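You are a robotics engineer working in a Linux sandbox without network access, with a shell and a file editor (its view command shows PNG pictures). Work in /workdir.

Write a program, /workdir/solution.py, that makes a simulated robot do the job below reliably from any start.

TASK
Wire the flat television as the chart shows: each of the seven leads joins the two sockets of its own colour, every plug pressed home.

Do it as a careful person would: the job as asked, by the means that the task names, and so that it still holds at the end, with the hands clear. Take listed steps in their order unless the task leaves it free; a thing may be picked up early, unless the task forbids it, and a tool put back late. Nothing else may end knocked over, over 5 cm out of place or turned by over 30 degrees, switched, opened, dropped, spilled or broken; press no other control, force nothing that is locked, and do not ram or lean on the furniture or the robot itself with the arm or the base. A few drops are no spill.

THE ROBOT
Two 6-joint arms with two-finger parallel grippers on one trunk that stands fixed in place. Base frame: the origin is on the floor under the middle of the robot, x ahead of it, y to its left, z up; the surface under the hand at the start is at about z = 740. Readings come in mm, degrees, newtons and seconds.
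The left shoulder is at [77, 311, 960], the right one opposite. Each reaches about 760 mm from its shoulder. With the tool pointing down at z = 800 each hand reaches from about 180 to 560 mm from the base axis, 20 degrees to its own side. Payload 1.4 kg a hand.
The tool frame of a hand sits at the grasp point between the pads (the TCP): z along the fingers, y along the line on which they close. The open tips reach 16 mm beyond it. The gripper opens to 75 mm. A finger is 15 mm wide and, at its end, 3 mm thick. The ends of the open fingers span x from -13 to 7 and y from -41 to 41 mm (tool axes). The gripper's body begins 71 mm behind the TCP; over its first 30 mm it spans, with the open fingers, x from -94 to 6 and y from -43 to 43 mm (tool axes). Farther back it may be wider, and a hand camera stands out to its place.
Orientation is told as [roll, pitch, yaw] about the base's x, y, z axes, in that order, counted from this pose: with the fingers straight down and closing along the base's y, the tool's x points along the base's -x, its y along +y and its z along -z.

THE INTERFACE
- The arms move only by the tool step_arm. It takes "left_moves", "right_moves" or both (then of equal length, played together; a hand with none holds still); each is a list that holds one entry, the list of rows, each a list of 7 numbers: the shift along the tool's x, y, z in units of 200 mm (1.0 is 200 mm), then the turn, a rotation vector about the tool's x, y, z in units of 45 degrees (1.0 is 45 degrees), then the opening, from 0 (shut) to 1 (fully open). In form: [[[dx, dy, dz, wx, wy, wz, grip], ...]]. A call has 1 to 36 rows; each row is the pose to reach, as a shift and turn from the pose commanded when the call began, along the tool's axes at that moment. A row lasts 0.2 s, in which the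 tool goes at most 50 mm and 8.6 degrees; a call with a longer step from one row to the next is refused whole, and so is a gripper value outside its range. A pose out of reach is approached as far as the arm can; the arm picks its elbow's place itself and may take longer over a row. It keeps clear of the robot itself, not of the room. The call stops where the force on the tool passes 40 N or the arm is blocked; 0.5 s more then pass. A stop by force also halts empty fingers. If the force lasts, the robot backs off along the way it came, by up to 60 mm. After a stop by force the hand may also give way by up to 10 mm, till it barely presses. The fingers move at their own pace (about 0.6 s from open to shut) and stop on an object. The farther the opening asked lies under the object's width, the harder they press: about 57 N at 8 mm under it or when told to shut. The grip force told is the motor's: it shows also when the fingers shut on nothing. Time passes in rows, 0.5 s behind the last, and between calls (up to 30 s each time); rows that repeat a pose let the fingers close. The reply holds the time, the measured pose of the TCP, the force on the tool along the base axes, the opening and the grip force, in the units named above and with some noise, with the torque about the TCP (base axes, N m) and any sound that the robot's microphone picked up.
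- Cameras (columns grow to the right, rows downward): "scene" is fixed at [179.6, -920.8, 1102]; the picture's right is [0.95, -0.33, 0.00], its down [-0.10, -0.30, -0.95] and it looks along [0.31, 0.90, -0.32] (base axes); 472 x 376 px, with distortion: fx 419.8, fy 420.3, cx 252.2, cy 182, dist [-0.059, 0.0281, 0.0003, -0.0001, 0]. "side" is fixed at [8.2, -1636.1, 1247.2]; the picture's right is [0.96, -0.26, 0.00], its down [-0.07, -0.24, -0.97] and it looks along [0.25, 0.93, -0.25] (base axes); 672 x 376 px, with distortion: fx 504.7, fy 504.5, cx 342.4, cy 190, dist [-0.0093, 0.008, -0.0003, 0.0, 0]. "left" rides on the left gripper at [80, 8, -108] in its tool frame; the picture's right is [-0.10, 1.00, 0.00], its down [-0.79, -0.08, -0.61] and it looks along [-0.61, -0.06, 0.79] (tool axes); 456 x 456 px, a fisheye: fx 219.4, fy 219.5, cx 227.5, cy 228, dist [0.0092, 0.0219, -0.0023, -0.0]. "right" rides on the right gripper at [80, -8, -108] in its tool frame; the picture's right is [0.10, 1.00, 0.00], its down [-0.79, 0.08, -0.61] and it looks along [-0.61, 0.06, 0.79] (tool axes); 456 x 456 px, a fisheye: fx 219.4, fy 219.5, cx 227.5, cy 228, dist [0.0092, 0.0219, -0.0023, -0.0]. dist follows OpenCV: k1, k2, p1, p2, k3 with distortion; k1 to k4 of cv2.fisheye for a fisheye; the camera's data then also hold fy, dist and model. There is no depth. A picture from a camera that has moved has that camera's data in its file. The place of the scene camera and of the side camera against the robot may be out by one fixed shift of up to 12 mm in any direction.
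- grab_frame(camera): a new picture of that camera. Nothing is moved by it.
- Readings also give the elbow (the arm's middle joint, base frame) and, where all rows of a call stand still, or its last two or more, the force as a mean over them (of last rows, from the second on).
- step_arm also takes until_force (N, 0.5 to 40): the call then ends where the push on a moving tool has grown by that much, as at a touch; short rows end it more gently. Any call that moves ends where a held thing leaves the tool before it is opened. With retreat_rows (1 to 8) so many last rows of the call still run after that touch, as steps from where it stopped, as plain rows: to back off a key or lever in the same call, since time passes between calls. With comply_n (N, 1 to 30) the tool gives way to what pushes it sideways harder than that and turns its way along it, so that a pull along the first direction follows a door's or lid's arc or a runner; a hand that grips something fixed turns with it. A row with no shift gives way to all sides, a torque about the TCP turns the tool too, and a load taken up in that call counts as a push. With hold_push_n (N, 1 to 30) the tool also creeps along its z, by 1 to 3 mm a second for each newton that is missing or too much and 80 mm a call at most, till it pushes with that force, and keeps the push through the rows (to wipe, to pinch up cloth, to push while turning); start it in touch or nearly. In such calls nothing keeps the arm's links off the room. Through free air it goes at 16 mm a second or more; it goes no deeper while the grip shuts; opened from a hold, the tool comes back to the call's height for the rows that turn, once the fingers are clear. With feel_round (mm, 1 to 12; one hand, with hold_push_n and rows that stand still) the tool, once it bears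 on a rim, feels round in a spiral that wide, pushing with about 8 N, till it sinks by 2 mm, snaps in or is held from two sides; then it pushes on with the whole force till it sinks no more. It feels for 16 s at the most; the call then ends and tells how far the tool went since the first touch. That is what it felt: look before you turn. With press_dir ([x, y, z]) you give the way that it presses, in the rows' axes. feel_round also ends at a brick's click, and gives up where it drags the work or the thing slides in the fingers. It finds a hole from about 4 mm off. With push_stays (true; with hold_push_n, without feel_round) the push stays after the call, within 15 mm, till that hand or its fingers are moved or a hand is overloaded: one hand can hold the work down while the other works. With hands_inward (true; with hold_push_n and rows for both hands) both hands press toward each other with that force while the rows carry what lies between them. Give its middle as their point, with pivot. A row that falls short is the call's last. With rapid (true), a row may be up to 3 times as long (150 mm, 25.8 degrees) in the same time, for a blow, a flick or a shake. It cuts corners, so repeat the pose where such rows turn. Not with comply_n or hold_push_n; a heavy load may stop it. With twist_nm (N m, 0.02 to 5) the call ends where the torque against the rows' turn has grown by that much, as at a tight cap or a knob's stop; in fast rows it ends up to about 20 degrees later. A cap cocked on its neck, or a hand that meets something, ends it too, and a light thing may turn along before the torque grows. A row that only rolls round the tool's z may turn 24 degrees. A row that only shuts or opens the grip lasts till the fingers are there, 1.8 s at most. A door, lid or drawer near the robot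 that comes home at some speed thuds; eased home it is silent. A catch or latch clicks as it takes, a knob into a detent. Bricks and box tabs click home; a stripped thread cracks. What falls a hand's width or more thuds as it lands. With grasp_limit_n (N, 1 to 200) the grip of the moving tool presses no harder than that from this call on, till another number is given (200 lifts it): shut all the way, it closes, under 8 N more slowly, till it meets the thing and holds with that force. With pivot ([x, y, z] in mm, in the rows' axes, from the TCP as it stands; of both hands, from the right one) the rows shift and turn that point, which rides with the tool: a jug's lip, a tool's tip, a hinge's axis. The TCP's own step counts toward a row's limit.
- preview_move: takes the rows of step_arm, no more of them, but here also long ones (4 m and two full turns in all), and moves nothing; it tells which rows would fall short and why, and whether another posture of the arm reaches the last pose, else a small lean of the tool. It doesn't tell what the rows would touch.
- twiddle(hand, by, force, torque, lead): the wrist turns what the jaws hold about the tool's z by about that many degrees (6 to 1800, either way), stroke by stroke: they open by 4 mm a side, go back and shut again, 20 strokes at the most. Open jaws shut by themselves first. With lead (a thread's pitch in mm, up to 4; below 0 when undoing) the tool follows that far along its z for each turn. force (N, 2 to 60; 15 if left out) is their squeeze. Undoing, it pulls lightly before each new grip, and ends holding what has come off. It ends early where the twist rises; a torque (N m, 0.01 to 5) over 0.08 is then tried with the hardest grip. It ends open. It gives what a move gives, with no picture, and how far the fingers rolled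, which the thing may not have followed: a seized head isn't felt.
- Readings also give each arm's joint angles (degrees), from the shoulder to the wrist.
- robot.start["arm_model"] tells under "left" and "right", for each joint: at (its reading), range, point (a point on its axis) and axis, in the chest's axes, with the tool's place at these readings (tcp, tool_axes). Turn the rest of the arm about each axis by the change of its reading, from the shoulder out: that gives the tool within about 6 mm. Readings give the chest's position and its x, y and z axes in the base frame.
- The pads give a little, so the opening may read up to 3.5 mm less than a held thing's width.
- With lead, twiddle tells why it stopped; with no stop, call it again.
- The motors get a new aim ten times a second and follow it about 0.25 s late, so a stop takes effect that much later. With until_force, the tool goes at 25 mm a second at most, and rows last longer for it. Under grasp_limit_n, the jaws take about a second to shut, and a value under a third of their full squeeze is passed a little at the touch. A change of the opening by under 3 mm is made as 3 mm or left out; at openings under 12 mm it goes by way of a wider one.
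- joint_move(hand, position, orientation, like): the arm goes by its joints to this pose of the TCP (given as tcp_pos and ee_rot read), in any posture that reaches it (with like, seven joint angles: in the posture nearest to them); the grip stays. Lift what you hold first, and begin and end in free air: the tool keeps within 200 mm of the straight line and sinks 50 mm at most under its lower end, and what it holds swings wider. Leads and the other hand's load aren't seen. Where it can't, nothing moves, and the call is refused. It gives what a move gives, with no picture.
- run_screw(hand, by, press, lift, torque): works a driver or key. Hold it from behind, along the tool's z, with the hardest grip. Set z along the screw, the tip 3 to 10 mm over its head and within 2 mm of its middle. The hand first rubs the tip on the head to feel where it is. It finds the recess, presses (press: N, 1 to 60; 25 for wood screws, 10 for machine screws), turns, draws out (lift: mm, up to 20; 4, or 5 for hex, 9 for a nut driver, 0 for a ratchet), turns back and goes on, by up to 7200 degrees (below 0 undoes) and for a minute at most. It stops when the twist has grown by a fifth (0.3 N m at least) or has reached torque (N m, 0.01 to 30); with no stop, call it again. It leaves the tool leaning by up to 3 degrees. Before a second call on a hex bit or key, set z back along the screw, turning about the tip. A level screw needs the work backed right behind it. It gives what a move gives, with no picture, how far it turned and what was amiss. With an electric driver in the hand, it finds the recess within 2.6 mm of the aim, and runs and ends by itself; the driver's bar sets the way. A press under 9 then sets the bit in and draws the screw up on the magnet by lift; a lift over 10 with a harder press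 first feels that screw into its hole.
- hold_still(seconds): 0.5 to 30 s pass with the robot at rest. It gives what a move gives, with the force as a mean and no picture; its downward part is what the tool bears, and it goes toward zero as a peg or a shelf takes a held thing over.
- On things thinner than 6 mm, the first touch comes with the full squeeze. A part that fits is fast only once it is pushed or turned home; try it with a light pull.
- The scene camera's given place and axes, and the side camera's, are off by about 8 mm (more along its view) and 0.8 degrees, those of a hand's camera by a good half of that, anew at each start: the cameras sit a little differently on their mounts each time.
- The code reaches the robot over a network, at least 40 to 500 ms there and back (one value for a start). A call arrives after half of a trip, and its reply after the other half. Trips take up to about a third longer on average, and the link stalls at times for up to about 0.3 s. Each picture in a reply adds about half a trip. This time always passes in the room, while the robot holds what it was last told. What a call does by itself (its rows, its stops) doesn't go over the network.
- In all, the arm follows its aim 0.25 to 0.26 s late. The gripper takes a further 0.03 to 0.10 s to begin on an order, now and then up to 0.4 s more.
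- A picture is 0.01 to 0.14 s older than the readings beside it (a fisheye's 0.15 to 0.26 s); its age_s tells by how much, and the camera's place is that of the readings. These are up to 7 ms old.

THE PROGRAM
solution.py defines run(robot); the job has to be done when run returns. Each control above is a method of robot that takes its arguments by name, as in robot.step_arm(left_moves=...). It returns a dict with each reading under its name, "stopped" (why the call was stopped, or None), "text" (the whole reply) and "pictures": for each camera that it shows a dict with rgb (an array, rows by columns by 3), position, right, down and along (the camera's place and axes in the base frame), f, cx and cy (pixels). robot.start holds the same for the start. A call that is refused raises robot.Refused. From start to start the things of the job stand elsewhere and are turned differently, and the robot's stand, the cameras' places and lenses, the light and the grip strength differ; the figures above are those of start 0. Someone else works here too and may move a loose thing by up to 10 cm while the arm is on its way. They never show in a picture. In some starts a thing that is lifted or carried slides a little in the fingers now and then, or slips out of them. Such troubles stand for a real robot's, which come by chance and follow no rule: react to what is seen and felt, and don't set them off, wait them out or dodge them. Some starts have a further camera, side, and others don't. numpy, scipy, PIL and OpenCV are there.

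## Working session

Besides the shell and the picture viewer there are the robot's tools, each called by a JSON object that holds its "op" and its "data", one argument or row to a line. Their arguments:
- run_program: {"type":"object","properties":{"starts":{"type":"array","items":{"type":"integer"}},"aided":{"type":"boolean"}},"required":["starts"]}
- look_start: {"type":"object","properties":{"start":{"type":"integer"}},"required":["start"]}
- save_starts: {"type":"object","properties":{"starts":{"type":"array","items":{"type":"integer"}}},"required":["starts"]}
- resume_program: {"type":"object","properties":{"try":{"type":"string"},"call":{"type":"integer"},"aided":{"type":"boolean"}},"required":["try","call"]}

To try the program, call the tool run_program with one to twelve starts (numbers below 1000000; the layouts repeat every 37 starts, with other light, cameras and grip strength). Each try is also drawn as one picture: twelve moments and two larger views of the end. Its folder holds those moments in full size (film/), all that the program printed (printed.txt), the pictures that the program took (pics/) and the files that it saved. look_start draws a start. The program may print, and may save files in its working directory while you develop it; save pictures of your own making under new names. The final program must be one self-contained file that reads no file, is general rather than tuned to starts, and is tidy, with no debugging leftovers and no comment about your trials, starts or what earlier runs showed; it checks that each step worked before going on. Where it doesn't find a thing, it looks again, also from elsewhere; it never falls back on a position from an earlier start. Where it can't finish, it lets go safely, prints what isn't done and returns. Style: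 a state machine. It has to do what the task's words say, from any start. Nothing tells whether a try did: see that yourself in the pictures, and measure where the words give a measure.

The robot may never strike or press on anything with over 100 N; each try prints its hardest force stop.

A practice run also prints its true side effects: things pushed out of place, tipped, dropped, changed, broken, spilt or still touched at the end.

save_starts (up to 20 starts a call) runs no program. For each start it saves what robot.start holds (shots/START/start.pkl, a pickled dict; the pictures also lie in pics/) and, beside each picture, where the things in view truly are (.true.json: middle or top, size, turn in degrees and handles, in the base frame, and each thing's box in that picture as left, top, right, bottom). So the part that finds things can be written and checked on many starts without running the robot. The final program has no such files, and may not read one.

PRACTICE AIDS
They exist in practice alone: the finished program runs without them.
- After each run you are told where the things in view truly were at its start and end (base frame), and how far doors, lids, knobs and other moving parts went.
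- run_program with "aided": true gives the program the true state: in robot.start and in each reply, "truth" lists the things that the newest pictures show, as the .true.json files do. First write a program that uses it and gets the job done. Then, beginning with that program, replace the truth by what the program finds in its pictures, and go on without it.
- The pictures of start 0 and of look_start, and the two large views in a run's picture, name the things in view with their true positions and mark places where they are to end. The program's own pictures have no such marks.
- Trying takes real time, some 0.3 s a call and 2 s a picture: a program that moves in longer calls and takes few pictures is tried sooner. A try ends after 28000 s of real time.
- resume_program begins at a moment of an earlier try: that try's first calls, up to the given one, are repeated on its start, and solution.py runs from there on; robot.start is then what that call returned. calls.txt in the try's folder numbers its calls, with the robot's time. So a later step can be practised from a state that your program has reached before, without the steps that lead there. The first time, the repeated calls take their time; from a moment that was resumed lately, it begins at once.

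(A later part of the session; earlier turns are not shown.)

```bash
cd /workdir; ls; wc -l src/*.py; cat src/f_job.py
```

```text
__pycache__
build.sh
dev
lg.sh
pics
runs
shots
sm.py
solution.py
src
start0
up.py
v
   142 src/a_base.py
   603 src/b_see.py
   302 src/c_plan.py
   139 src/d_move.py
   176 src/e_cell.py
   544 src/f_job.py
     4 src/z_run.py
  1910 total
# ---------------------------------------------------------------- the job

CABLE_GAP, NARROW_GAP, WIDE_GAP = (0.25, 4.5), (10.5, 13.6), (13.6, 16.8)
TIP_PINCH_GAP = 2.15
BLUR_DEPTH = 4.0
MOST_SETBACKS, SETBACKS_PER_TURN = 24, 8

# Each go at a socket: how far behind and beside the slot's middle the tip lands, and how far the plug leans.
NARROW_LANDINGS = ((5, 2.6, LEAN), (7, 2.2, LEAN + 3), (3, 2.6, LEAN + 3), (9, 2.6, LEAN + 5), (5, 3.5, LEAN + 5), (1, 2.6, LEAN))
WIDE_LANDINGS = ((5.5, 4, LEAN + 2), (8.5, 4, LEAN + 2), (2.5, 4, LEAN + 5), (6, 4, LEAN - 4), (6, 4, LEAN + 9), (11, 4, LEAN))
# Each push on a plug that has entered: the force, and the leans and spins through which the plug is rocked.
PUSHES = ((22, [(0, 0, 0)]), (24, [(0, 0, 5), (0, 0, -5), (0, 0, 0)]), (28, [(-4, 0, 0), (4, 3, 0), (0, -3, 0)]),
          (32, [(0, 0, 8), (0, 0, -8), (0, 0, 0)]), (37, [(0, 0, 0)]))


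class Job(Cell):
    """The state machine: each state is a method that does one step, checks it, and returns the next state."""

    def __init__(self, robot):
        super().__init__(robot)
        self.order, self.lies, self.berth, self.seen_tv = [], {}, None, None
        self.setbacks, self.swaps, self.grudges = Counter(), Counter(), Counter()
        self.failed, self.in_a_row, self.fallen = None, 0, set()

    def run(self):
        state = self.survey
        while state:
            try:
                state, done = state(), state
                if done not in (self.decide, self.recover):
                    self.in_a_row = 0
            except (Setback, self.arms.robot.Refused) as setback:
                print(f"{self.colour or 'start'}, {state.__name__}: {setback}")
                self.setbacks[self.colour] += 1
                self.failed, self.in_a_row = state, self.in_a_row + 1
                state = self.recover if self.setbacks[self.colour] < MOST_SETBACKS + 6 else None
        missing = [colour for colour in SOCKETS if not self.wired(colour)]
        print(f"Not wired: {', '.join(missing)}." if missing else "All seven leads are wired.")

    def wired(self, colour):
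        return {(colour, 0), (colour, 1)} <= self.room.seated

    # ---- looking round and deciding

    def survey(self):
        """Calibrate cameras and arms on the television, find the leads, and settle their order."""
        arms, room = self.arms, self.room
        for hand in HANDS:
            arms.home(hand)
        for hand in HANDS:
            arms.grip(hand, FULL_OPEN)
            for x in (330, 420, 500):
                if arms.calibrate(hand):
                    break
                self.look_at(hand, (x, 480 * SIDE[hand], TABLE_Z), 330)
        sightings = []
        for hand in HANDS:
            side = SIDE[hand]
            for yaw, pitch, distance, aside in ((0, 5, 360, 0), (-45, 20, 270, 0), (15, 0, 250, 70), (-90, 25, 230, -50),
                                                (-85, 45, 190, 0)):
                known = any(seen[0] == hand for seen in sightings)
                view = self.look_at(hand, put(room.tv, [(0, aside * side, 0)])[0], distance, yaw * side, pitch)
                tv, found = find_tv(view, room.tv, 15 if known else 80)
                if found > 0.6:
                    sightings.append((hand, arms.joints(hand) - arms.offset[hand], inv(view.tool) @ tv))
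                    offsets, room.tv = fit_offsets(sightings, tv)
                    arms.correct(offsets)
        if min(sum(seen[0] == hand for seen in sightings) for hand in HANDS) < 3:
            raise Setback("the television was not seen well enough")
        scores = dict.fromkeys(SOCKETS, 0.45)
        for x in (290, 500):
            middle = place(room.tv)[1]
            self.travel({hand: self.viewpoint(hand, (x, middle + 340 * SIDE[hand], TABLE_Z), 360) for hand in HANDS})
            for view in [arms.look(hand) for hand in HANDS]:
                for colour in (colour for colour in SOCKETS if scores[colour] < 0.9):
                    path, score = find_lead(view, colour, room.on_table)
                    if score > scores[colour]:
                        scores[colour], self.lies[colour] = score, path.mean(0)
        self.order = plan_order(room, {colour: self.picker(colour) for colour in SOCKETS})
        return self.decide

    def nearer(self, point):
        return "left" if point[1] > place(self.room.tv)[1] else "right"

    def picker(self, colour):
        return self.nearer(self.lies[colour]) if colour in self.lies else None

    def decide(self):
        """Choose the lead, the way to wire it and the next step, from what is seated and what is held."""
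        if self.arms.heard["pop"]:
            return self.inspect
        if any(not hold.stub for hold in self.holds.values()):
            return self.seat if len(self.holds) == 2 or self.anchors() else self.hand_over
        if not self.holds:
            waiting = self.waiting()
            if not waiting:
                self.colour = None
                return self.inspect
            colour = min(waiting, key=lambda colour: self.setbacks[colour] // SETBACKS_PER_TURN)
            self.colour, self.in_a_row = colour, self.in_a_row * (colour == self.colour)
        choices = [(cost + effort + self.grudges[first.name] + self.grudges[second.name], step, berth)
                   for cost, first, second in wirings(self.room, self.colour) for effort, step, berth in self.steps(first, second)]
        _, step, self.berth = min(choices, key=lambda choice: choice[0])
        return step

    def waiting(self):
        return [colour for colour in self.order if not self.wired(colour) and self.setbacks[colour] < MOST_SETBACKS]

    def steps(self, first, second):
        """The step, if any, that leads on to this wiring: the effort that is still to come, the step and its berth."""
        swap, hold = 0.3 + 0.15 * self.swaps[self.colour], self.holds.get(OTHER[first.hand])
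        if first.key in self.room.seated:
            return [(0, self.take_stub, second)] if hold else [] if self.holds else [(0, self.unplug, first)]
        if not self.holds:
            return [(swap * (self.picker(self.colour) == first.hand), self.fetch, first)]
        if not hold or hold.hidden:
            return [(swap * (2 if hold else 1), self.hand_over, first)]
        return [(0, self.take_stub if first.steep else self.take_hanging, first)]

    # ---- fetching a lead

    def locate(self):
        """Find the lead at hand; returns the hand on that side, its view, the lead's course, and the ground under it."""
        room, colour, best = self.room, self.colour, (0.0,)
        beside = [flat_ground(np.array([x, place(room.tv)[1] + side * y, 0]))
                  for y in (300, 480) for x in (290, 500) for side in (1, -1)]
        spots = [*beside, *put(room.tv, [(0, 90, 0), (0, -90, 0)])]
        if colour in self.lies:
            spots = sorted([self.lies[colour] - 30 * X, *spots], key=lambda spot: norm(spot - self.lies[colour]))
        if colour not in self.fallen:
            spots.sort(key=lambda spot: room.off_tv(spot) < -20)
        alike = put(room.tv, [(*xy, 0) for name, pair in SOCKETS.items() if HUES.get(name) == HUES.get(colour) for xy in pair])

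        def anywhere(points):
            free = norm(points[..., None, :] - alike).min(-1) > 17
            return free & (room.on_table(points) | (room.off_tv(points) < 40))

        for count, spot in enumerate(spots):
            hand = self.nearer(spot)
            self.arms.opening[hand] = FULL_OPEN
            view = self.look_at(hand, room.ground(spot), 320)
            searches = [(room.on_table, flat_ground)] + [(anywhere, room.ground)] * bool(room.off_tv(spot) < (60 if colour in self.fallen else -20))
            for allowed, ground in searches:
                path, score = find_lead(view, colour, allowed, ground)
                best = max(best, (score, hand, view, path, ground), key=lambda found: found[0])
            if best[0] > max(0.74 - 0.04 * count, 0.5):
                break
        if best[0] < 0.35:
            raise Setback("the lead was not found")
        self.lies[colour] = best[3].mean(0)
        return best[1:]

    def plan_pick(self, hand, view, path):
        """The best grip on a lying cable near the plug at the start of its course: cost, tool pose and hold."""
        room = self.room
        step, flip, pitch = (a.ravel() for a in np.meshgrid(np.arange(6, 11), (0, 180), np.arange(-24, 37, 6.0)))
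        yaw = heading(path[step + 1] - path[step - 1]) + flip
        corner = np.clip(pitch / 2, -5, 5)[:, None] * X + 15.5 * Z
        tool = shift(path[step] - 4 * Z) @ attitude(yaw, pitch) @ shift(-corner)
        holds = [Hold.on_cable(90 + p - f, s * TRACE_STEP) for s, f, p in zip(step, flip, pitch)]
        swaps = np.array([1 if hand == self.berth.hand else 2 * hold.hidden for hold in holds])
        posture = Posture.at(hand, tool, 20)
        footprint = put(shift(path[step]) @ turn(Z, yaw), [(x, y, 0) for x in (-9, -3, 3, 9) for y in range(-15, 16, 3)])
        beside_tv = (room.clearance(posture.balls, False) - RADII).min(-1)
        beside_sockets = posture.distance(put(room.tv, [(*xy, -5) for pair in SOCKETS.values() for xy in pair]), 11)
        cost = (room.strain(posture, 12, FINGERS) + room.strain(Posture.at(hand, shift(0, 0, 60) @ tool, 20))
                + 3 * lack(np.where(room.off_tv(path[step]) < 0, beside_sockets, beside_tv), 6)
                + 1.5 * np.tanh(clutter(view, self.colour, footprint).sum(-1) / 2) + 0.3 * swaps
                + np.square(pitch / 40) + np.square((step * TRACE_STEP - STUB) / 35)
                + 0.1 * self.in_a_row * RANDOM.normal(size=len(step)))
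        best = np.argmin(cost)
        return cost[best], tool[best], holds[best], path

    def fetch(self):
        """Pinch the lead's cable just behind a plug and lift it."""
        arms = self.arms
        hand, view, whole, ground = self.locate()
        picks = [(*self.plan_pick(hand, view, path), hand) for path in (whole, whole[::-1]) for hand in HANDS]
        cost, tool, hold, whole, hand = min(picks, key=lambda pick: pick[0])
        if cost > 6:
            raise Setback("the lead lies out of reach")
        arms.opening[hand] = 20
        self.travel({hand: shift(0, 0, 70) @ tool, OTHER[hand]: PARK[OTHER[hand]]})
        away = arms.run_up(hand, tool, shift(0, 0, 20) @ tool)
        arms.close_in(hand, shift(0, 0, 35) @ tool, away)
        view = arms.look(hand)
        path, score = find_lead(view, self.colour, lambda points: norm(points - whole[0]) < 28, ground, False)
        if score < 0.4:
            raise Setback("the lead is no longer there")
        _, tool, hold, _ = self.plan_pick(hand, view, path)
        arms.close_in(hand, shift(0, 0, 3) @ tool, away)
        arms.push(hand, (shift(0, 0, -1) @ tool, place(tool), -7 * Z, 3))
        arms.grip(hand, 0)
        arms.glide(hand, shift(0, 0, 5) @ tool, shift(0, 0, 25) @ tool, step=12)
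        if not CABLE_GAP[0] < arms.gap(hand) < (TIP_PINCH_GAP if self.in_a_row < 2 else CABLE_GAP[1]):
            arms.glide(hand, shift(0, 0, 6) @ tool)
            arms.grip(hand, 20)
            raise Setback("the cable is not well between the fingers")
        self.holds[hand] = hold
        over = (whole[-1] - whole[0]) * [0.55, 0.55, 0] + 230 * Z

        def lifted(x):
            return shift(x[:, :3] + over + place(tool)) @ attitude(heading(-tool[:3, 0]), x[:, 3])

        def cost(x):
            return self.room.strain(Posture.at(hand, lifted(x), 2)) + np.square(x / [200, 200, 60, 150]).sum(-1)

        x, _ = optimise(cost, np.zeros(4), np.array([50, 50, 15, 20.0]), 100)
        self.travel({hand: lifted(x[None])[0]}, load=False)
        self.measure_stub(hand)
        return self.decide

    def seek(self, view, plug, *spreads):
        """The plug's pose in a picture, or None; it is sought more widely till it fits well."""
        best = 0.4, None
        for spread in spreads:
            if best[0] < 0.62:
                best = max(best, find_plug(view, self.colour, plug, spread)[::-1], key=lambda fit: fit[0])
        return best[1]

    def measure_stub(self, hand):
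        """Look at the plug next to the fingers that hold the cable; returns its pose."""
        hold, tool = self.holds[hand], self.arms.tool(hand)
        if not hold.hidden:
            plug = self.seek(self.arms.look(hand), hold.near(tool), (9, 9, 6, 14, 14, 60), (18, 18, 12, 28, 28, 60))
            if plug is not None:
                self.holds[hand] = Hold.on_cable(hold.tilt, 1.01 * norm(place(inv(tool) @ plug) - CABLE_POINT))
                return plug
        return hold.near(tool)

    # ---- from hand to hand

    def spot(self, hand, plug, plane, *spreads):
        """The plug's pose in a new picture, and the normal of the plane in which the picture shows its axis to lie.

        One picture hardly shows how the axis tilts within that plane; the plane from another side settles it.
        """
        view = self.arms.look(hand)
        plug = self.seek(view, plug, *spreads)
        if plug is None:
            raise Setback("the plug is not where it should be")
        axis = plug[:3, 2]
        normal = unit(np.cross(place(plug) - view.eye, axis))
        if plane is not None and norm(np.cross(normal, plane)) > 0.4:
            line = unit(np.cross(normal, plane))
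            tilt = turn(np.cross(axis, line * np.sign(line @ axis)), np.degrees(1))
            plug = frame((tilt @ plug)[:3, :3], place(plug))
        return plug, normal

    def meet(self, hand, wanted, near):
        """Bring the hands together till the free one is just short of its grip; returns the plug's pose and plane."""
        arms, holder, seen = self.arms, OTHER[hand], None
        arms.opening[hand] = TAKE_GAP
        wide, close = [(18, 18, 18, 14, 14, 60), (30, 30, 30, 25, 25, 60)], [(8, 8, 6, 8, 8, 25), (16, 16, 14, 18, 18, 60)]
        for limit in np.arange(0.8, 1.7, 0.1):
            cost, tool, plug, grip = self.plan_offer(holder, wanted, near, seen)
            if cost > 5:
                break
            self.travel({holder: tool, hand: grip @ shift(0, 0, -70)})
            arms.robot.hold_still(seconds=1.5)
            seen, plane = (self.measure_stub(holder), None) if near else self.spot(hand, plug, None, *wide)
            cost, grip = self.plan_grip(hand, wanted, seen, near)
            if cost > limit + 0.2:
                continue
            if plane is None or abs(plane @ grip[:3, 1]) > 0.75:
                self.travel({hand: self.plan_glance(hand, seen, grip)})
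                seen, plane = self.spot(hand, seen, plane, *close)
            self.travel({hand: grip @ shift(0, 0, -45)})
            seen, _ = self.spot(hand, seen, plane, *close)
            cost, grip = self.plan_grip(hand, wanted, seen, near)
            if cost < limit and norm(untwist(inv(arms.tool(hand)) @ grip)[3:]) < 35:
                return seen, plane
        raise Setback("the hands cannot meet at the plug")

    def take(self, hand, wanted, near):
        """Steer the open fingers to a grip on, or behind, a plug that the other hand offers, and shut them."""
        arms = self.arms
        plug, plane = self.meet(hand, wanted, near)
        goal, target = self.plan_grip(hand, wanted, plug, near)[1], wanted.target(plug)
        tolerance, deeper = np.array([5, 6, 2.5] if wanted.stub else [2, 3, 2]), 2 * Z * bool(wanted.stub)
        for back in (26, 12, 0, 0, 0, 0):
            better = self.plan_grip(hand, wanted, plug, near)[1]
            if back and norm(untwist(inv(goal) @ better)[3:]) < 30:
                goal = better
            if back or norm(wanted.target(plug) - target) < 9:
                target = wanted.target(plug)
            elif not near:
                # The gripper's body has met the cable; laid flatter, it stands back from it.
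                goal = goal @ turn(Y, -3)
            goal = wanted.centred(goal, target) @ shift(deeper)
            if inverse(hand, goal)[1] < 2:
                raise Setback("the plug is out of reach")
            arms.close_in(hand, goal @ shift(0, 0, -back), arms.run_up(hand, goal, goal @ shift(0, 0, -16)))
            plug, _ = self.spot(hand, plug, plane, (6, 6, 5, 3, 3, 12 + back / 2), (12, 12, 9, 9, 9, 30))
            miss = norm((put(inv(arms.tool(hand)), [wanted.target(plug)])[0] + deeper - wanted.point) / tolerance)
            if not back and miss < 1.2:
                break
        if miss > 3.5:
            raise Setback("the plug gives way to the fingers")
        hold = wanted if wanted.stub else Hold(inv(arms.tool(hand)) @ plug)
        arms.grip(hand, 0)
        low, high = CABLE_GAP if wanted.stub else WIDE_GAP if wanted.wide else NARROW_GAP
        if low < arms.gap(hand) < high:
            self.holds[hand] = hold
            if wanted.stub or self.measure_grasp(hand, arms.look(hand), wanted, 1.0):
                return
        self.let_go(hand, TAKE_GAP)
        raise Setback("the grip did not close well")

    def measure_grasp(self, hand, view, wanted, doubt):
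        """Find how the plug sits in the fingers; returns whether it can be seated like that.

        Its distance from the camera and its tilt show poorly, so they only change as far as they are in doubt.
        """
        hold, tilt = self.holds[hand], doubt ** 2 / 3
        spread = (doubt, 0.5, 2, 0.7, tilt, 0.7) if wanted.wide else (0.5, doubt, 2, tilt, 0.7, 0.7)
        prior = shift(place(hold.plug) * [1, 0, 1]) @ turn(Y, hold.tilt) @ turn(Z, 0 if wanted.wide else 90)
        plug, found = find_plug(view, self.colour, view.tool @ prior, spread)
        if doubt < 1 and (found < 0.3 or norm(place(plug) - place(view.tool @ prior)) > 2):
            return self.measure_grasp(hand, view, wanted, 3.0)
        if found < 0.25:
            return False
        self.holds[hand] = hold = Hold(inv(view.tool) @ plug)
        error = place(inv(wanted.plug) @ hold.plug)
        slack = 0 if doubt == 1 else 3
        return -4 - slack < error[2] < 6 + slack and norm(error[:2]) < 7 + slack and abs(hold.tilt - wanted.tilt) < 13 + 2 * slack

    def let_go(self, hand, opening):
        """Open a hand and draw it back."""
        self.holds.pop(hand, None)
        self.arms.grip(hand, opening)
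        tool = self.arms.tool(hand)
        self.arms.glide(hand, tool @ shift(0, 0, -20), tool @ shift(0, 0, -45), step=15)

    def hand_over(self):
        """The free hand pinches the cable above the hanging plug; a hand that only held the cable lets go."""
        (holder, hold), = self.holds.items()
        self.take(OTHER[holder], Hold.on_cable(), False)
        self.swaps[self.colour] += 1
        if hold.stub:
            self.let_go(holder, 24)
        self.measure_stub(OTHER[holder])
        return self.decide

    def take_hanging(self):
        """The inserter takes the plug that hangs from the helper."""
        self.take(self.berth.hand, self.berth.hold, False)
        return self.decide

    def take_stub(self):
        """The inserter takes the plug next to the helper's fingers, which draw out from between its own and let go."""
        helper = OTHER[self.berth.hand]
        self.take(self.berth.hand, self.berth.hold, True)
        self.arms.glide(helper, self.arms.tool(helper) @ shift(4, 0, -16), step=6)
        self.let_go(helper, 13)
        return self.decide

    # ---- seating a plug

    def track(self, hand):
        """Take a picture close to the television, and find the television in it anew."""
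        view = self.arms.look(hand)
        tv, found = view.fit(TV_SHARP.outline, self.seen_tv, self.seen_tv, [10, 10, 10, 3, 3, 3], (6, 4, 3, 2, 2, 1.5))
        if found < 0.5:
            tv, found = max((tv, found), track_tv(view, self.room.tv, 5, 1.2), key=lambda fit: fit[1])
        if found < 0.35:
            raise Setback("the sockets cannot be made out")
        self.seen_tv = tv
        return view

    def sight(self):
        """Look at the held plug and its socket; returns the tip's place at the mouth.

        How far off the tip is, is the least certain; so also the height at which it shows over the slot's middle.
        """
        berth = self.berth
        view = self.track(berth.hand)
        if not self.measure_grasp(berth.hand, view, berth.hold, 0.05):
            raise Setback("the plug has shifted in the fingers")
        tip = put(view.tool @ self.holds[berth.hand].plug, [PLUG_TIP * Z])[0]
        # Blur makes the plug look smaller, and so farther off against the sockets, than it is.
        self.seen_tv = shift(BLUR_DEPTH * unit(tip - view.eye)) @ self.seen_tv
        tip, eye = put(inv(berth.mouth(self.seen_tv)), [tip, view.eye])
        return tip, tip[2] - tip[0] * (tip - eye)[2] / (tip - eye)[0]

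    def tool_for(self, tip, *leans):
        return self.berth.plug(self.seen_tv, np.array(tip, float), *leans) @ inv(self.holds[self.berth.hand].plug)

    def bear(self, *stages):
        """Press the tip through stages, each (place at the mouth, leans, force, rows); returns whether it has snapped."""
        mouth = self.berth.mouth(self.seen_tv)
        self.arms.push(self.berth.hand, *((self.tool_for(tip, *leans), put(mouth, [tip])[0], mouth[:3, :3] @ force, rows)
                                          for tip, leans, force, rows in stages))
        return self.arms.heard["snap"] > 0

    def land(self, aim, leans):
        """Set the leaning plug's tip down on a point of the socket's mouth; returns whether it could be steered there."""
        hand, tool = self.berth.hand, self.tool_for(aim, *leans)
        away = self.arms.run_up(hand, tool, shift(0, 0, 10) @ tool)
        for height in (9, 7, 7, 7, 7):
            self.arms.close_in(hand, self.tool_for(aim + height * Z, *leans), away)
            miss = norm((self.sight()[0] - aim - height * Z) / [3, 2.2, 3])
            if miss < 1:
                break
        if miss < 2.5:
            self.arms.close_in(hand, self.tool_for(aim, *leans), away)
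        return miss < 2.5

    def enter(self, aim, leans):
        """Slide the tongue's low corner into a corner of the slot and stand the plug up; returns whether it is in."""
        across, along = self.berth.cornering(np.sign(leans[1]))
        halfway, upright = aim * (Y if self.berth.hold.wide else X), np.multiply(along, (0.6, 0.5, 1.3))
        if self.bear((aim, leans, (1, np.sign(leans[1]), -6), 2), (halfway, leans, across, 5), (-1.5 * Z, leans, along, 5),
                     (-1.5 * Z, leans, along, 1), (-3 * Z, (), upright, 7)):
            return True
        tip, height = self.sight()
        return abs(tip[1]) < 1.6 and abs(tip[0]) < 6 and height < 0.8

    def press(self):
        """Push the entered plug, ever harder and rocking it a little; returns whether it has snapped home."""
        home, thrust = (SEAT_HEIGHT - PLUG_TIP) * Z, self.berth.thrust(self.seen_tv)[1]
        for force, rocking in PUSHES:
            if self.arms.heard["snap"] or self.bear(*((home, leans, force * thrust, 4) for leans in rocking)):
                break
        return self.bear((home, (), 4 * thrust, 3), (home, (), thrust, 1))

    def seat(self):
        """Bring the held plug to its socket and press it home."""
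        arms, berth = self.arms, self.berth
        hand, helper, sides = berth.hand, OTHER[berth.hand], berth.sides(self.room)
        self.seen_tv, arms.heard["snap"] = self.room.tv, 0
        self.travel({hand: self.tool_for(35 * Z, LEAN, sides[0]),
                     helper: self.plan_escort(berth, sides) if helper in self.holds else PARK[helper]})
        self.sight()
        for count, (back, aside, lean) in enumerate(WIDE_LANDINGS if berth.hold.wide else NARROW_LANDINGS):
            side = sides[-(count % 3 == 2)]
            aim = np.array([-back, -aside * np.sign(side), 0.5])
            if self.land(aim, (lean, side)) and self.enter(aim, (lean, side)) and self.press():
                return self.release
            tool = arms.tool(hand)
            arms.glide(hand, tool, shift(0, 0, 12) @ tool, shift(0, 0, 24) @ tool, step=10)
        raise Setback("the plug does not go in")

    def release(self):
        """Let go of the plug that has snapped home."""
        self.room.seated.add(self.berth.key)
        self.let_go(self.berth.hand, 26)
        return self.decide

    # ---- setbacks and the end

    def unplug(self):
        """Pull the lead's seated plug out again, as the way to get hold of its loose end."""
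        arms, berth = self.arms, self.berth
        hand, self.seen_tv = berth.hand, self.room.tv
        arms.opening[hand] = 32
        tool = berth.seated(self.seen_tv) @ inv(berth.hold.plug)
        self.travel({hand: tool @ shift(0, 0, -55), OTHER[hand]: PARK[OTHER[hand]]})
        away = arms.run_up(hand, tool, tool @ shift(0, 0, -16))
        for back in (28, 10, 0):
            self.track(hand)
            tool = berth.seated(self.seen_tv) @ inv(berth.hold.plug) @ shift(-1, 0, 2)
            arms.close_in(hand, tool @ shift(0, 0, -back), away)
        arms.grip(hand, 0)
        tool, (low, high) = arms.tool(hand), WIDE_GAP if berth.hold.wide else NARROW_GAP
        for force in (18, 23, 28, 33, 38) if low < arms.gap(hand) < high else ():
            arms.push(hand, (tool, place(tool @ berth.hold.plug), force * Z, 5))
            if arms.heard.pop("pop", 0):
                self.room.seated.discard(berth.key)
                self.holds[hand] = berth.hold
                arms.glide(hand, shift(0, 0, 110) @ tool)
                self.measure_grasp(hand, arms.look(hand), berth.hold, 3.0)
                return self.decide
        arms.glide(hand, tool)
        self.let_go(hand, 32)
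        raise Setback("the plug does not come out")

    def lay_down(self):
        """Put the held lead down on the table, on the side of the hand that holds it."""
        hand = max(self.holds, key=lambda hand: self.holds[hand].stub)
        if OTHER[hand] in self.holds:
            self.let_go(OTHER[hand], 26)
        y = place(self.room.tv)[1] + 290 * SIDE[hand]
        self.travel({hand: shift(560, y, 990) @ attitude(0, 40), OTHER[hand]: PARK[OTHER[hand]]})
        self.arms.glide(hand, *(shift(x, y, z) @ attitude(0, pitch)
                                for x, z, pitch in ((560, 930, 35), (440, 860, 20), (350, 800, 5), (270, 765, 0))))
        self.let_go(hand, 26)
        self.lies[self.colour] = np.array([370, y, TABLE_Z])
        return self.decide

    def recover(self):
        """Take stock of what is still held and step back; the longer a step fails, the further back it starts again."""
        arms, failed = self.arms, self.failed
        if not self.order:
            return self.survey if self.in_a_row < 4 else self.finish
        for hand in HANDS:
            tool = arms.tool(hand)
            if hand in self.holds and arms.gap(hand) < CABLE_GAP[0]:
                del self.holds[hand]
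                self.lies[self.colour] = self.room.ground(place(tool))
                self.fallen.add(self.colour)
            if failed == self.seat and arms.heard["snap"] and hand == self.berth.hand:
                return self.release
            if hand not in self.holds and arms.opening[hand] < 20:
                arms.grip(hand, 26)
            if self.room.clearance(place(tool)) < 45:
                arms.glide(hand, shift(0, 0, 25) @ tool, shift(0, 0, 70) @ tool)
            elif hand not in self.holds and failed not in (self.fetch, self.recover):
                arms.glide(hand, tool @ shift(0, 0, -45))
        if failed in (self.take_hanging, self.take_stub, self.seat, self.unplug):
            self.grudges[self.berth.name] += 0.25
        stuck = self.in_a_row >= 4 or self.setbacks[self.colour] >= MOST_SETBACKS
        for hand, hold in list(self.holds.items()):
            if not hold.stub and (failed == self.seat and self.in_a_row >= 2 or arms.gap(hand) < NARROW_GAP[0]):
                if len(self.holds) == 2 or self.anchors():
                    self.let_go(hand, TAKE_GAP)
                else:
                    stuck = True
        if stuck and self.holds:
            if not self.anchors():
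                return self.lay_down
            self.let_go(next(iter(self.holds)), 26)
        return self.decide

    def inspect(self):
        """Look over the seated plugs, at the end and after the sound of one that came out."""
        self.arms.heard["pop"], doubtful = 0, set(self.room.seated)
        for side, yaw, pitch in product((1, -1), (0, -60), (10, 35)):
            hand = next((hand for hand in HANDS[::side] if hand not in self.holds), None)
            keys = [key for key in doubtful if side * SOCKETS[key[0]][key[1]][1] > -50]
            if hand and keys:
                self.arms.opening[hand], self.seen_tv = FULL_OPEN, self.room.tv
                target = np.mean([place(self.room.socket(*key)) for key in keys], 0)
                self.look_at(hand, target, 240, yaw * SIDE[hand], pitch)
                view = self.track(hand)
                doubtful -= {key for key in doubtful if is_plugged(view, key[0], self.seen_tv @ shift(*SOCKETS[key[0]][key[1]], 0))}
        self.room.seated -= doubtful
        return self.decide if self.holds or self.waiting() else self.finish

    def finish(self):
        self.travel(PARK)
        return None
```

View /workdir/v/a.png

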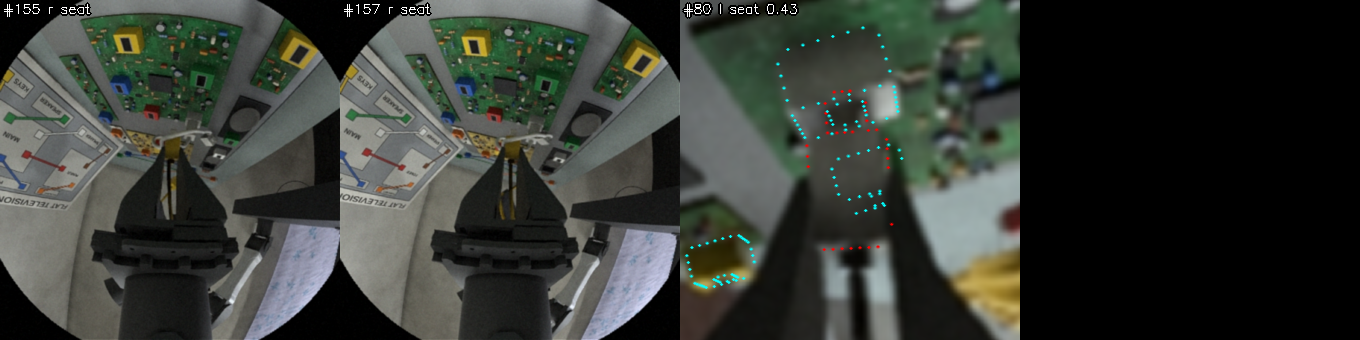

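```bash
cd /workdir; cat src/c_plan.py
```

```text
# ---------------------------------------------------------------- planning

# Balls (x, y, z, radius) that stand for a hand; a finger's y counts from its pad.
FINGER_BALLS = np.array([(3, 2, 12, 4), (-4, 2, 11, 4), (2, 3, 0, 5), (-14, 3, -1, 5), (0, 6, -17, 7), (-28, 6, -18, 7),
                         (-4, 10, -38, 11), (-46, 9, -40, 10), (-7, 14, -60, 15), (-45, 14, -60, 15), (-78, 12, -62, 14)])
BODY_BALLS = np.array([*((x, y, -86, 19) for x in (-77, -44, -11) for y in (-26, 26)), (-44, 0, -122, 34),
                       (10, 0, -128, 9), (35, 0, -128, 9), (60, 0, -128, 9), (90, 0, -125, 21)])
RADII = np.r_[FINGER_BALLS[:, 3].repeat(2), BODY_BALLS[:, 3], 40, 38, 45, 42, 42, 45, 50, 45]
TIPS, FINGERS = 8, 2 * len(FINGER_BALLS)
CAMERA, GRIPPER_BODY = np.array([80.0, 0, -108]), ((-94, -43, -140), (6, 43, -71))
STAND = (-200, -435, 0), (168, 435, 846)
# The outer edges of fingers that pinch a cable.
PINCH_EDGES = np.array([(x, side * y, z) for side in (1, -1) for x, y, z in (
    (-21, 6.6, -2), (-14, 5, 6), (-6.6, 3.7, 14.3), (6, 3.7, 14.3), (6, 5, 8), (6, 6.2, 1), (6, 7.5, -8), (6, 10, -15),
    (6, 12.3, -22), (6, 15.5, -29))])


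def lack(value, wanted):
    """0 where a value is as large as wanted, 1 where it is zero, and more below that."""
    return np.square(np.maximum(wanted - value, 0) / wanted)


def optimise(cost, centre, spread, count=400):
    """The cheapest vector that random search finds round a centre, and its cost; cost takes a stack of them."""
    elite = np.array([centre])
    for width, size in ((1.2, 2 * count), *((width, count // 2) for width in (0.5, 0.3, 0.17, 0.09, 0.04))):
        noise = RANDOM.normal(size=(size, len(centre))) * RANDOM.uniform(0.2, 1.3, (size, 1))
        x = np.vstack([elite, elite[RANDOM.integers(len(elite), size=size)] + noise * width * spread])
        costs = cost(x)
        elite = x[np.argsort(costs)[:max(2, int(20 * width))]]
    return elite[0], float(costs.min())


class Posture:
    """An arm at a stack of joint angles, as balls."""

    def __init__(self, hand, q, gap, margin=None):
        joints, self.tool = joint_frames(hand, q)
        self.hand, self.q = hand, q
        self.margin = np.minimum(q - JOINT_LOW, JOINT_HIGH - q).min(-1) if margin is None else margin
        fingers = (FINGER_BALLS[:, None, :3] + [0, gap / 2, 0]) * [[1, 1, 1], [1, -1, 1]]
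        (shoulder, _), (elbow, _), (knuckle, _), (wrist, axis) = joints[1:5]
        links = [wrist, wrist + 74 * SIDE[hand] * axis, *(knuckle + t * (elbow - knuckle) for t in np.linspace(0, 1, 5)),
                 (shoulder + elbow) / 2]
        self.balls = np.concatenate([put(self.tool, np.vstack([*fingers, BODY_BALLS[:, :3]])), np.stack(links, -2)], -2)

    @classmethod
    def at(cls, hand, pose, gap):
        q, margin = inverse(hand, pose)
        return cls(hand, q, gap, margin)

    def distance(self, points, radii, skip=0):
        """The least distance to other balls, leaving out the first of its own."""
        own = self.balls[..., skip:, :]
        squares = (np.square(own).sum(-1)[..., None] + np.square(points).sum(-1)[..., None, :]
                   - 2 * own @ np.swapaxes(points, -1, -2))
        return (np.sqrt(np.maximum(squares, 0)) - RADII[skip:, None] - radii).min((-1, -2))

    def crowding(self, other, room=35):
        """The cost of being near the other arm."""
        return 3 * lack(self.distance(other.balls, RADII), room)

    def jostling(self, holder, gap):
        """The cost of meeting a hand that pinches a cable, whose fingers may come between these open ones."""
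        x, y, z = np.moveaxis(put(inv(self.tool) @ holder.tool, PINCH_EDGES), -1, 0)
        fingers = np.maximum.reduce([0.67 * z - 0.74 * x - 14.5, z - 14.3, x - 6, 7.5 - np.abs(y), np.abs(y) - gap / 2 - 25])
        arms = np.minimum(self.distance(holder.balls, RADII, FINGERS), holder.distance(self.balls, RADII, FINGERS))
        return 1.5 * lack(fingers.min(-1) + 1, 4.5) + 3 * lack(arms, 25)


def cable_curve(start, out, end, back, count=9):
    """Points on a slack cable that leaves its two ends in these directions; a shorter one bends it sooner."""
    start, out, end, back = np.broadcast_arrays(start, out, end, back)
    handle = 25 + 0.3 * norm(end - start)[..., None]
    t = np.linspace(0, 1, count)[:, None]
    weights = np.hstack([(1 - t) ** 3, 3 * t * (1 - t) ** 2, 3 * t ** 2 * (1 - t), t ** 3])
    return weights @ np.stack([start, start + handle * out, end + handle * back, end], -2)


def box_distance(points, low, high):
    outside = np.maximum(np.subtract(low, points), points - high)
    return norm(np.maximum(outside, 0)) + np.minimum(outside.max(-1), 0)


class Room:
    """What stands about: the table, the robot's stand, the television with its seated plugs, and the chart."""

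    def __init__(self):
        self.tv, self.seated = tv_guess(420, 50, 0), set()

    def socket(self, colour, index):
        return self.tv @ shift(*SOCKETS[colour][index], 0)

    def local(self, points):
        return (points - place(self.tv)) @ self.tv[:3, :3]

    def off_tv(self, points):
        """How far points lie beside the television, seen from above."""
        return box_distance(self.local(points)[..., :2], (-118, -206), (138, 206))

    def on_table(self, points):
        """Whether points lie beside the television and the chart."""
        x, y, _ = np.moveaxis(self.local(points), -1, 0)
        return (self.off_tv(points) > 4) & ((x < 165) | (np.abs(y) > 300)) & (points[..., 0] < 800)

    def ground(self, points):
        """Points set down on the table or the television, as a cable drapes over the two."""
        return flat_ground(points) + (SOCKET_TOP - 13 - TABLE_Z) * ramp(self.off_tv(points), 45, 5)[..., None] * Z

    def clearance(self, points, table=True):
        local = self.local(points)
        chart = np.maximum(0.94 * (185 + 0.35 * local[..., 2] - local[..., 0]), np.abs(local[..., 1]) - 290)
        return np.minimum.reduce([points[..., 2] - TABLE_Z * table, box_distance(local, (-118, -206, -99), (138, 206, -3)), chart,
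                                  box_distance(points, *STAND), norm(points[..., :2] - [-20, 0]) - 60])

    def plugs(self, sockets):
        return put(self.tv, [(*SOCKETS[colour][index], z) for colour, index in sockets for z in (10, 24)])

    def arch(self, colour):
        """Points on the cable of a lead that is wired."""
        a, b = put(self.tv, [(*xy, 20) for xy in SOCKETS[colour]])
        return cable_curve(a, 1.4 * Z, b, 1.4 * Z)[1:-1]

    def tangle(self, posture, sockets, skip=0):
        """The cost of being near the plugs in these sockets and near the cables between them."""
        cost = 3 * lack(posture.distance(self.plugs(sockets), 10, skip), 12) if sockets else 0
        arches = [self.arch(colour) for colour, index in sockets if index == 0 and (colour, 1) in sockets]
        return cost + (0.15 * np.minimum(lack(posture.distance(np.vstack(arches), 3), 25), 3) if arches else 0)

    def strain(self, posture, room=30, skip=0):
        """The cost of a posture: near a joint's limit, near straight, or nearer than room to anything."""
        clearance = (self.clearance(posture.balls) - RADII)[..., skip:].min(-1)
        base = posture.distance(np.array([[60, -300 * SIDE[posture.hand], z] for z in (890, 960)]), 60)
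        return (3 * lack(posture.margin, 9) + 0.5 * lack(posture.q[..., 2] - JOINT_LOW[2], 35)
                + 3 * lack(clearance, room) + 3 * lack(base, 30) + self.tangle(posture, self.seated, skip))


# ---------------------------------------------------------------- how plugs are held and seated

GRASP_POINT, CABLE_POINT, STUB = np.array([2.0, 0, 14.5]), np.array([0.0, 0, 11.0]), 56.0
FLAT_TILT, STEEP_TILT = 52.0, 40.0
LEAN, SIDE_LEAN = 14.0, 12.0
BEND, TAKE_GAP = 25.0, 44.0
JOINT_STIFFNESS = np.array([80.0, 80, 80, 10, 10, 10])


class Hold:
    """How a hand holds a lead: the near plug's pose in the tool's frame, and how far behind it the grip is."""

    def __init__(self, plug, stub=0.0):
        self.plug, self.stub = plug, stub
        self.point = CABLE_POINT if stub else place(plug)
        self.tilt = np.degrees(np.arctan2(plug[0, 2], plug[2, 2]))
        self.wide = abs(roll_between(turn(Y, self.tilt), plug)) < 45
        self.droop = min(16 * (stub / 45) ** 2.2, 60)
        self.hidden = self.tilt < 0 or stub > 90

    @classmethod
    def on_plug(cls, wide, tilt):
        return cls(shift(GRASP_POINT) @ turn(Y, tilt) @ turn(Z, 0 if wide else 90))

    @classmethod
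    def on_cable(cls, tilt=90.0, stub=STUB):
        return cls(shift(CABLE_POINT) @ turn(Y, tilt) @ turn(Z, 90) @ shift(0, 0, stub), stub)

    def target(self, plug):
        """Where this grip is on a plug at this pose: at its middle, or on its cable, which runs under its axis."""
        axis = plug[..., :3, 2]
        return place(plug) - self.stub * (axis + np.radians(self.droop) / 3 * (Z - axis[..., 2:] * axis))

    def centred(self, tool, target):
        """The tool's pose, shifted to bring this grip to the target."""
        return shift(target - put(tool, [self.point])[..., 0, :]) @ tool

    def outlet(self, tool):
        """Where the free cable leaves the hand, and in which direction."""
        plug = tool @ self.plug
        return place(plug) - max(self.stub, PLUG_BACK) * plug[..., :3, 2], -plug[..., :3, 2]

    def free_length(self, colour):
        return LEAD_LENGTH[colour] - 7 - PLUG_BACK - max(self.stub, PLUG_BACK)

    def near(self, tool):
        """The near plug's pose as it droops on its stub of cable."""
        plug = tool @ self.plug
        axis = middle = plug[..., :3, 2]
        for _ in range(2):
            sink = self.droop * np.cross(middle, -Z)
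            middle = (turn(sink, 0.64)[..., :3, :3] @ axis[..., None])[..., 0]
        return frame((turn(sink) @ plug)[..., :3, :3], place(plug) + self.stub * (middle - axis))

    def far(self, tool, colour):
        """The far plug's pose when it hangs free."""
        start, way = self.outlet(tool)
        angle = np.arccos(np.clip(-way[..., 2:], -1, 1))
        drop = self.free_length(colour) + PLUG_BACK - 2 * BEND * (1 - np.cos(angle / 2))
        at = start + unit(way * [1, 1, 0]) * 2 * BEND * np.sin(angle / 2) - drop * Z
        rot = turn(unit(np.cross(way, -Z)), np.degrees(angle[..., 0])) @ tool @ self.plug @ turn(X, 180)
        return frame(rot[..., :3, :3], at)


def pressing(hand, q, point, force):
    """How far the joints' aims have to lead for a force at a point."""
    return np.degrees(force @ jacobian(hand, q, point)[:3] / JOINT_STIFFNESS)


class Berth:
    """One way for a hand to seat a plug: the socket, the hand's heading on the television, and its tilt."""

    def __init__(self, hand, colour, index, yaw, tilt):
        self.hand, self.colour, self.index, self.yaw = hand, colour, index, yaw
        self.key, self.hold = (colour, index), Hold.on_plug(yaw == 0, tilt)
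        self.steep = tilt < FLAT_TILT
        self.name = hand, self.key, yaw, self.steep

    def mouth(self, tv):
        """The middle of the socket's mouth, with x along the hand's heading."""
        return tv @ shift(*SOCKETS[self.colour][self.index], 0) @ turn(Z, self.yaw)

    def plug(self, tv, tip, lean=0.0, side=0.0, spin=0.0):
        """The plug's pose with its tip here, leaning away from the hand and to the left, and spun about its axis."""
        return (self.mouth(tv) @ shift(tip) @ turn(Y, lean) @ turn(X, -side) @ DOWN
                @ turn(Z, spin + (0 if self.hold.wide else 90)) @ shift(0, 0, -PLUG_TIP))

    def seated(self, tv):
        return self.plug(tv, (SEAT_HEIGHT - PLUG_TIP) * Z)

    def postures(self, tv, side=0.0):
        """The arm with the plug home, at the socket's mouth, and above it."""
        plugs = [self.seated(tv), self.plug(tv, 3 * Z, LEAN, side), self.plug(tv, 40 * Z, LEAN, side)]
        return Posture.at(self.hand, np.array(plugs) @ inv(self.hold.plug), 22)

    def aims(self, tv, forces, *leans):
        """The postures to which the arm is told to go for these forces, given along the mouth's axes."""
        q, mouth = inverse(self.hand, self.plug(tv, -3 * Z, *leans) @ inv(self.hold.plug))[0], self.mouth(tv)
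        return Posture(self.hand, q + pressing(self.hand, q, place(mouth), np.array(forces) @ mouth[:3, :3].T), 22)

    def refusal(self, tv, forces, *leans):
        """The cost of aims for these forces that lie beyond a joint's limit or in the robot's stand."""
        aims = self.aims(tv, forces, *leans)
        return lack(aims.margin, 4) + 2 * lack((box_distance(aims.balls, *STAND) - RADII).min(-1), 26)

    def thrust(self, tv):
        """The cost, and the force for each newton of pressing down; near the stand it has to slant away from that."""
        slants = np.linspace(0, 0.5, 11)
        forces = (slants[:, None] * X - Z) @ self.mouth(tv)[:3, :3]
        costs = self.refusal(tv, np.array([18, 28])[:, None, None] * forces).max(0) + np.square(slants)
        return costs.min(), forces[costs.argmin()]

    def cornering(self, side):
        """The forces that slide the tongue's low corner across the slot, and then along it into its corner."""
        return ((8, 3 * side, -8), (3, 8 * side, -10)) if self.hold.wide else ((3, 7 * side, -8), (9, 2 * side, -10))

    def sides(self, room):
        """The ways in which the plug can lean aside as it enters, from the best on."""
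        costs = {side: room.strain(self.postures(room.tv, side), 10, FINGERS)[1] - 1e-4 * side * self.yaw
                 + self.refusal(room.tv, self.cornering(np.sign(side)), LEAN, side).max() for side in (SIDE_LEAN, -SIDE_LEAN)}
        return [side for side in sorted(costs, key=costs.get) if costs[side] < min(costs.values()) + 0.6]

    def cost(self, room):
        return (room.strain(self.postures(room.tv), 3, FINGERS).max() + self.thrust(room.tv)[0]
                + 0.25 * self.hold.wide + 0.5 * self.steep)


def wirings(room, colour):
    """The ways to wire a lead from the cheapest on, each (cost, first berth, second berth)."""
    ways = []
    for hand in HANDS:
        berths = [Berth(hand, colour, index, yaw, tilt)
                  for index in (0, 1) for yaw in (-90, 0, 90) for tilt in (FLAT_TILT, STEEP_TILT)]
        costs = {berth: berth.cost(room) for berth in berths}
        for second in (berth for berth in berths if berth.key not in room.seated):
            other = colour, 1 - second.index
            ahead = unit(place(inv(second.mouth(room.tv)) @ room.socket(*other)))[0]
            cost = costs[second] + room.tangle(second.postures(room.tv), {other}).max() + 0.4 * max(0.2 - ahead, 0)
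            ways += [(cost + costs[first] + 0.3 * first.steep, first, second) for first in berths if first.key == other]
    return sorted(ways, key=lambda way: way[0])


def plan_order(room, nearer):
    """The leads' order, so that the hands stay clear of what is wired; nearer tells each lead's side."""
    options = {}
    for colour, hand in nearer.items():
        options[colour] = []
        for cost, first, second in wirings(room, colour)[:16]:
            postures = [berth.postures(room.tv) for berth in (first, second)]
            clash = {other: sum(room.tangle(posture, {(other, 0), (other, 1)}).max() for posture in postures)
                     for other in nearer if other != colour}
            options[colour].append((cost + 0.3 * (first.hand == hand), clash))
    plans = {frozenset(): (0.0, [])}
    for _ in nearer:
        longer = {}
        for done, (total, steps) in plans.items():
            for colour in (colour for colour in nearer if colour not in done):
                for cost, clash in options[colour]:
                    cost += total + sum(clash[other] for other in done)
                    if cost < longer.get(done | {colour}, (np.inf,))[0]:
                        longer[done | {colour}] = cost, steps + [colour]
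        plans = longer
    return plans[frozenset(nearer)][1]
```

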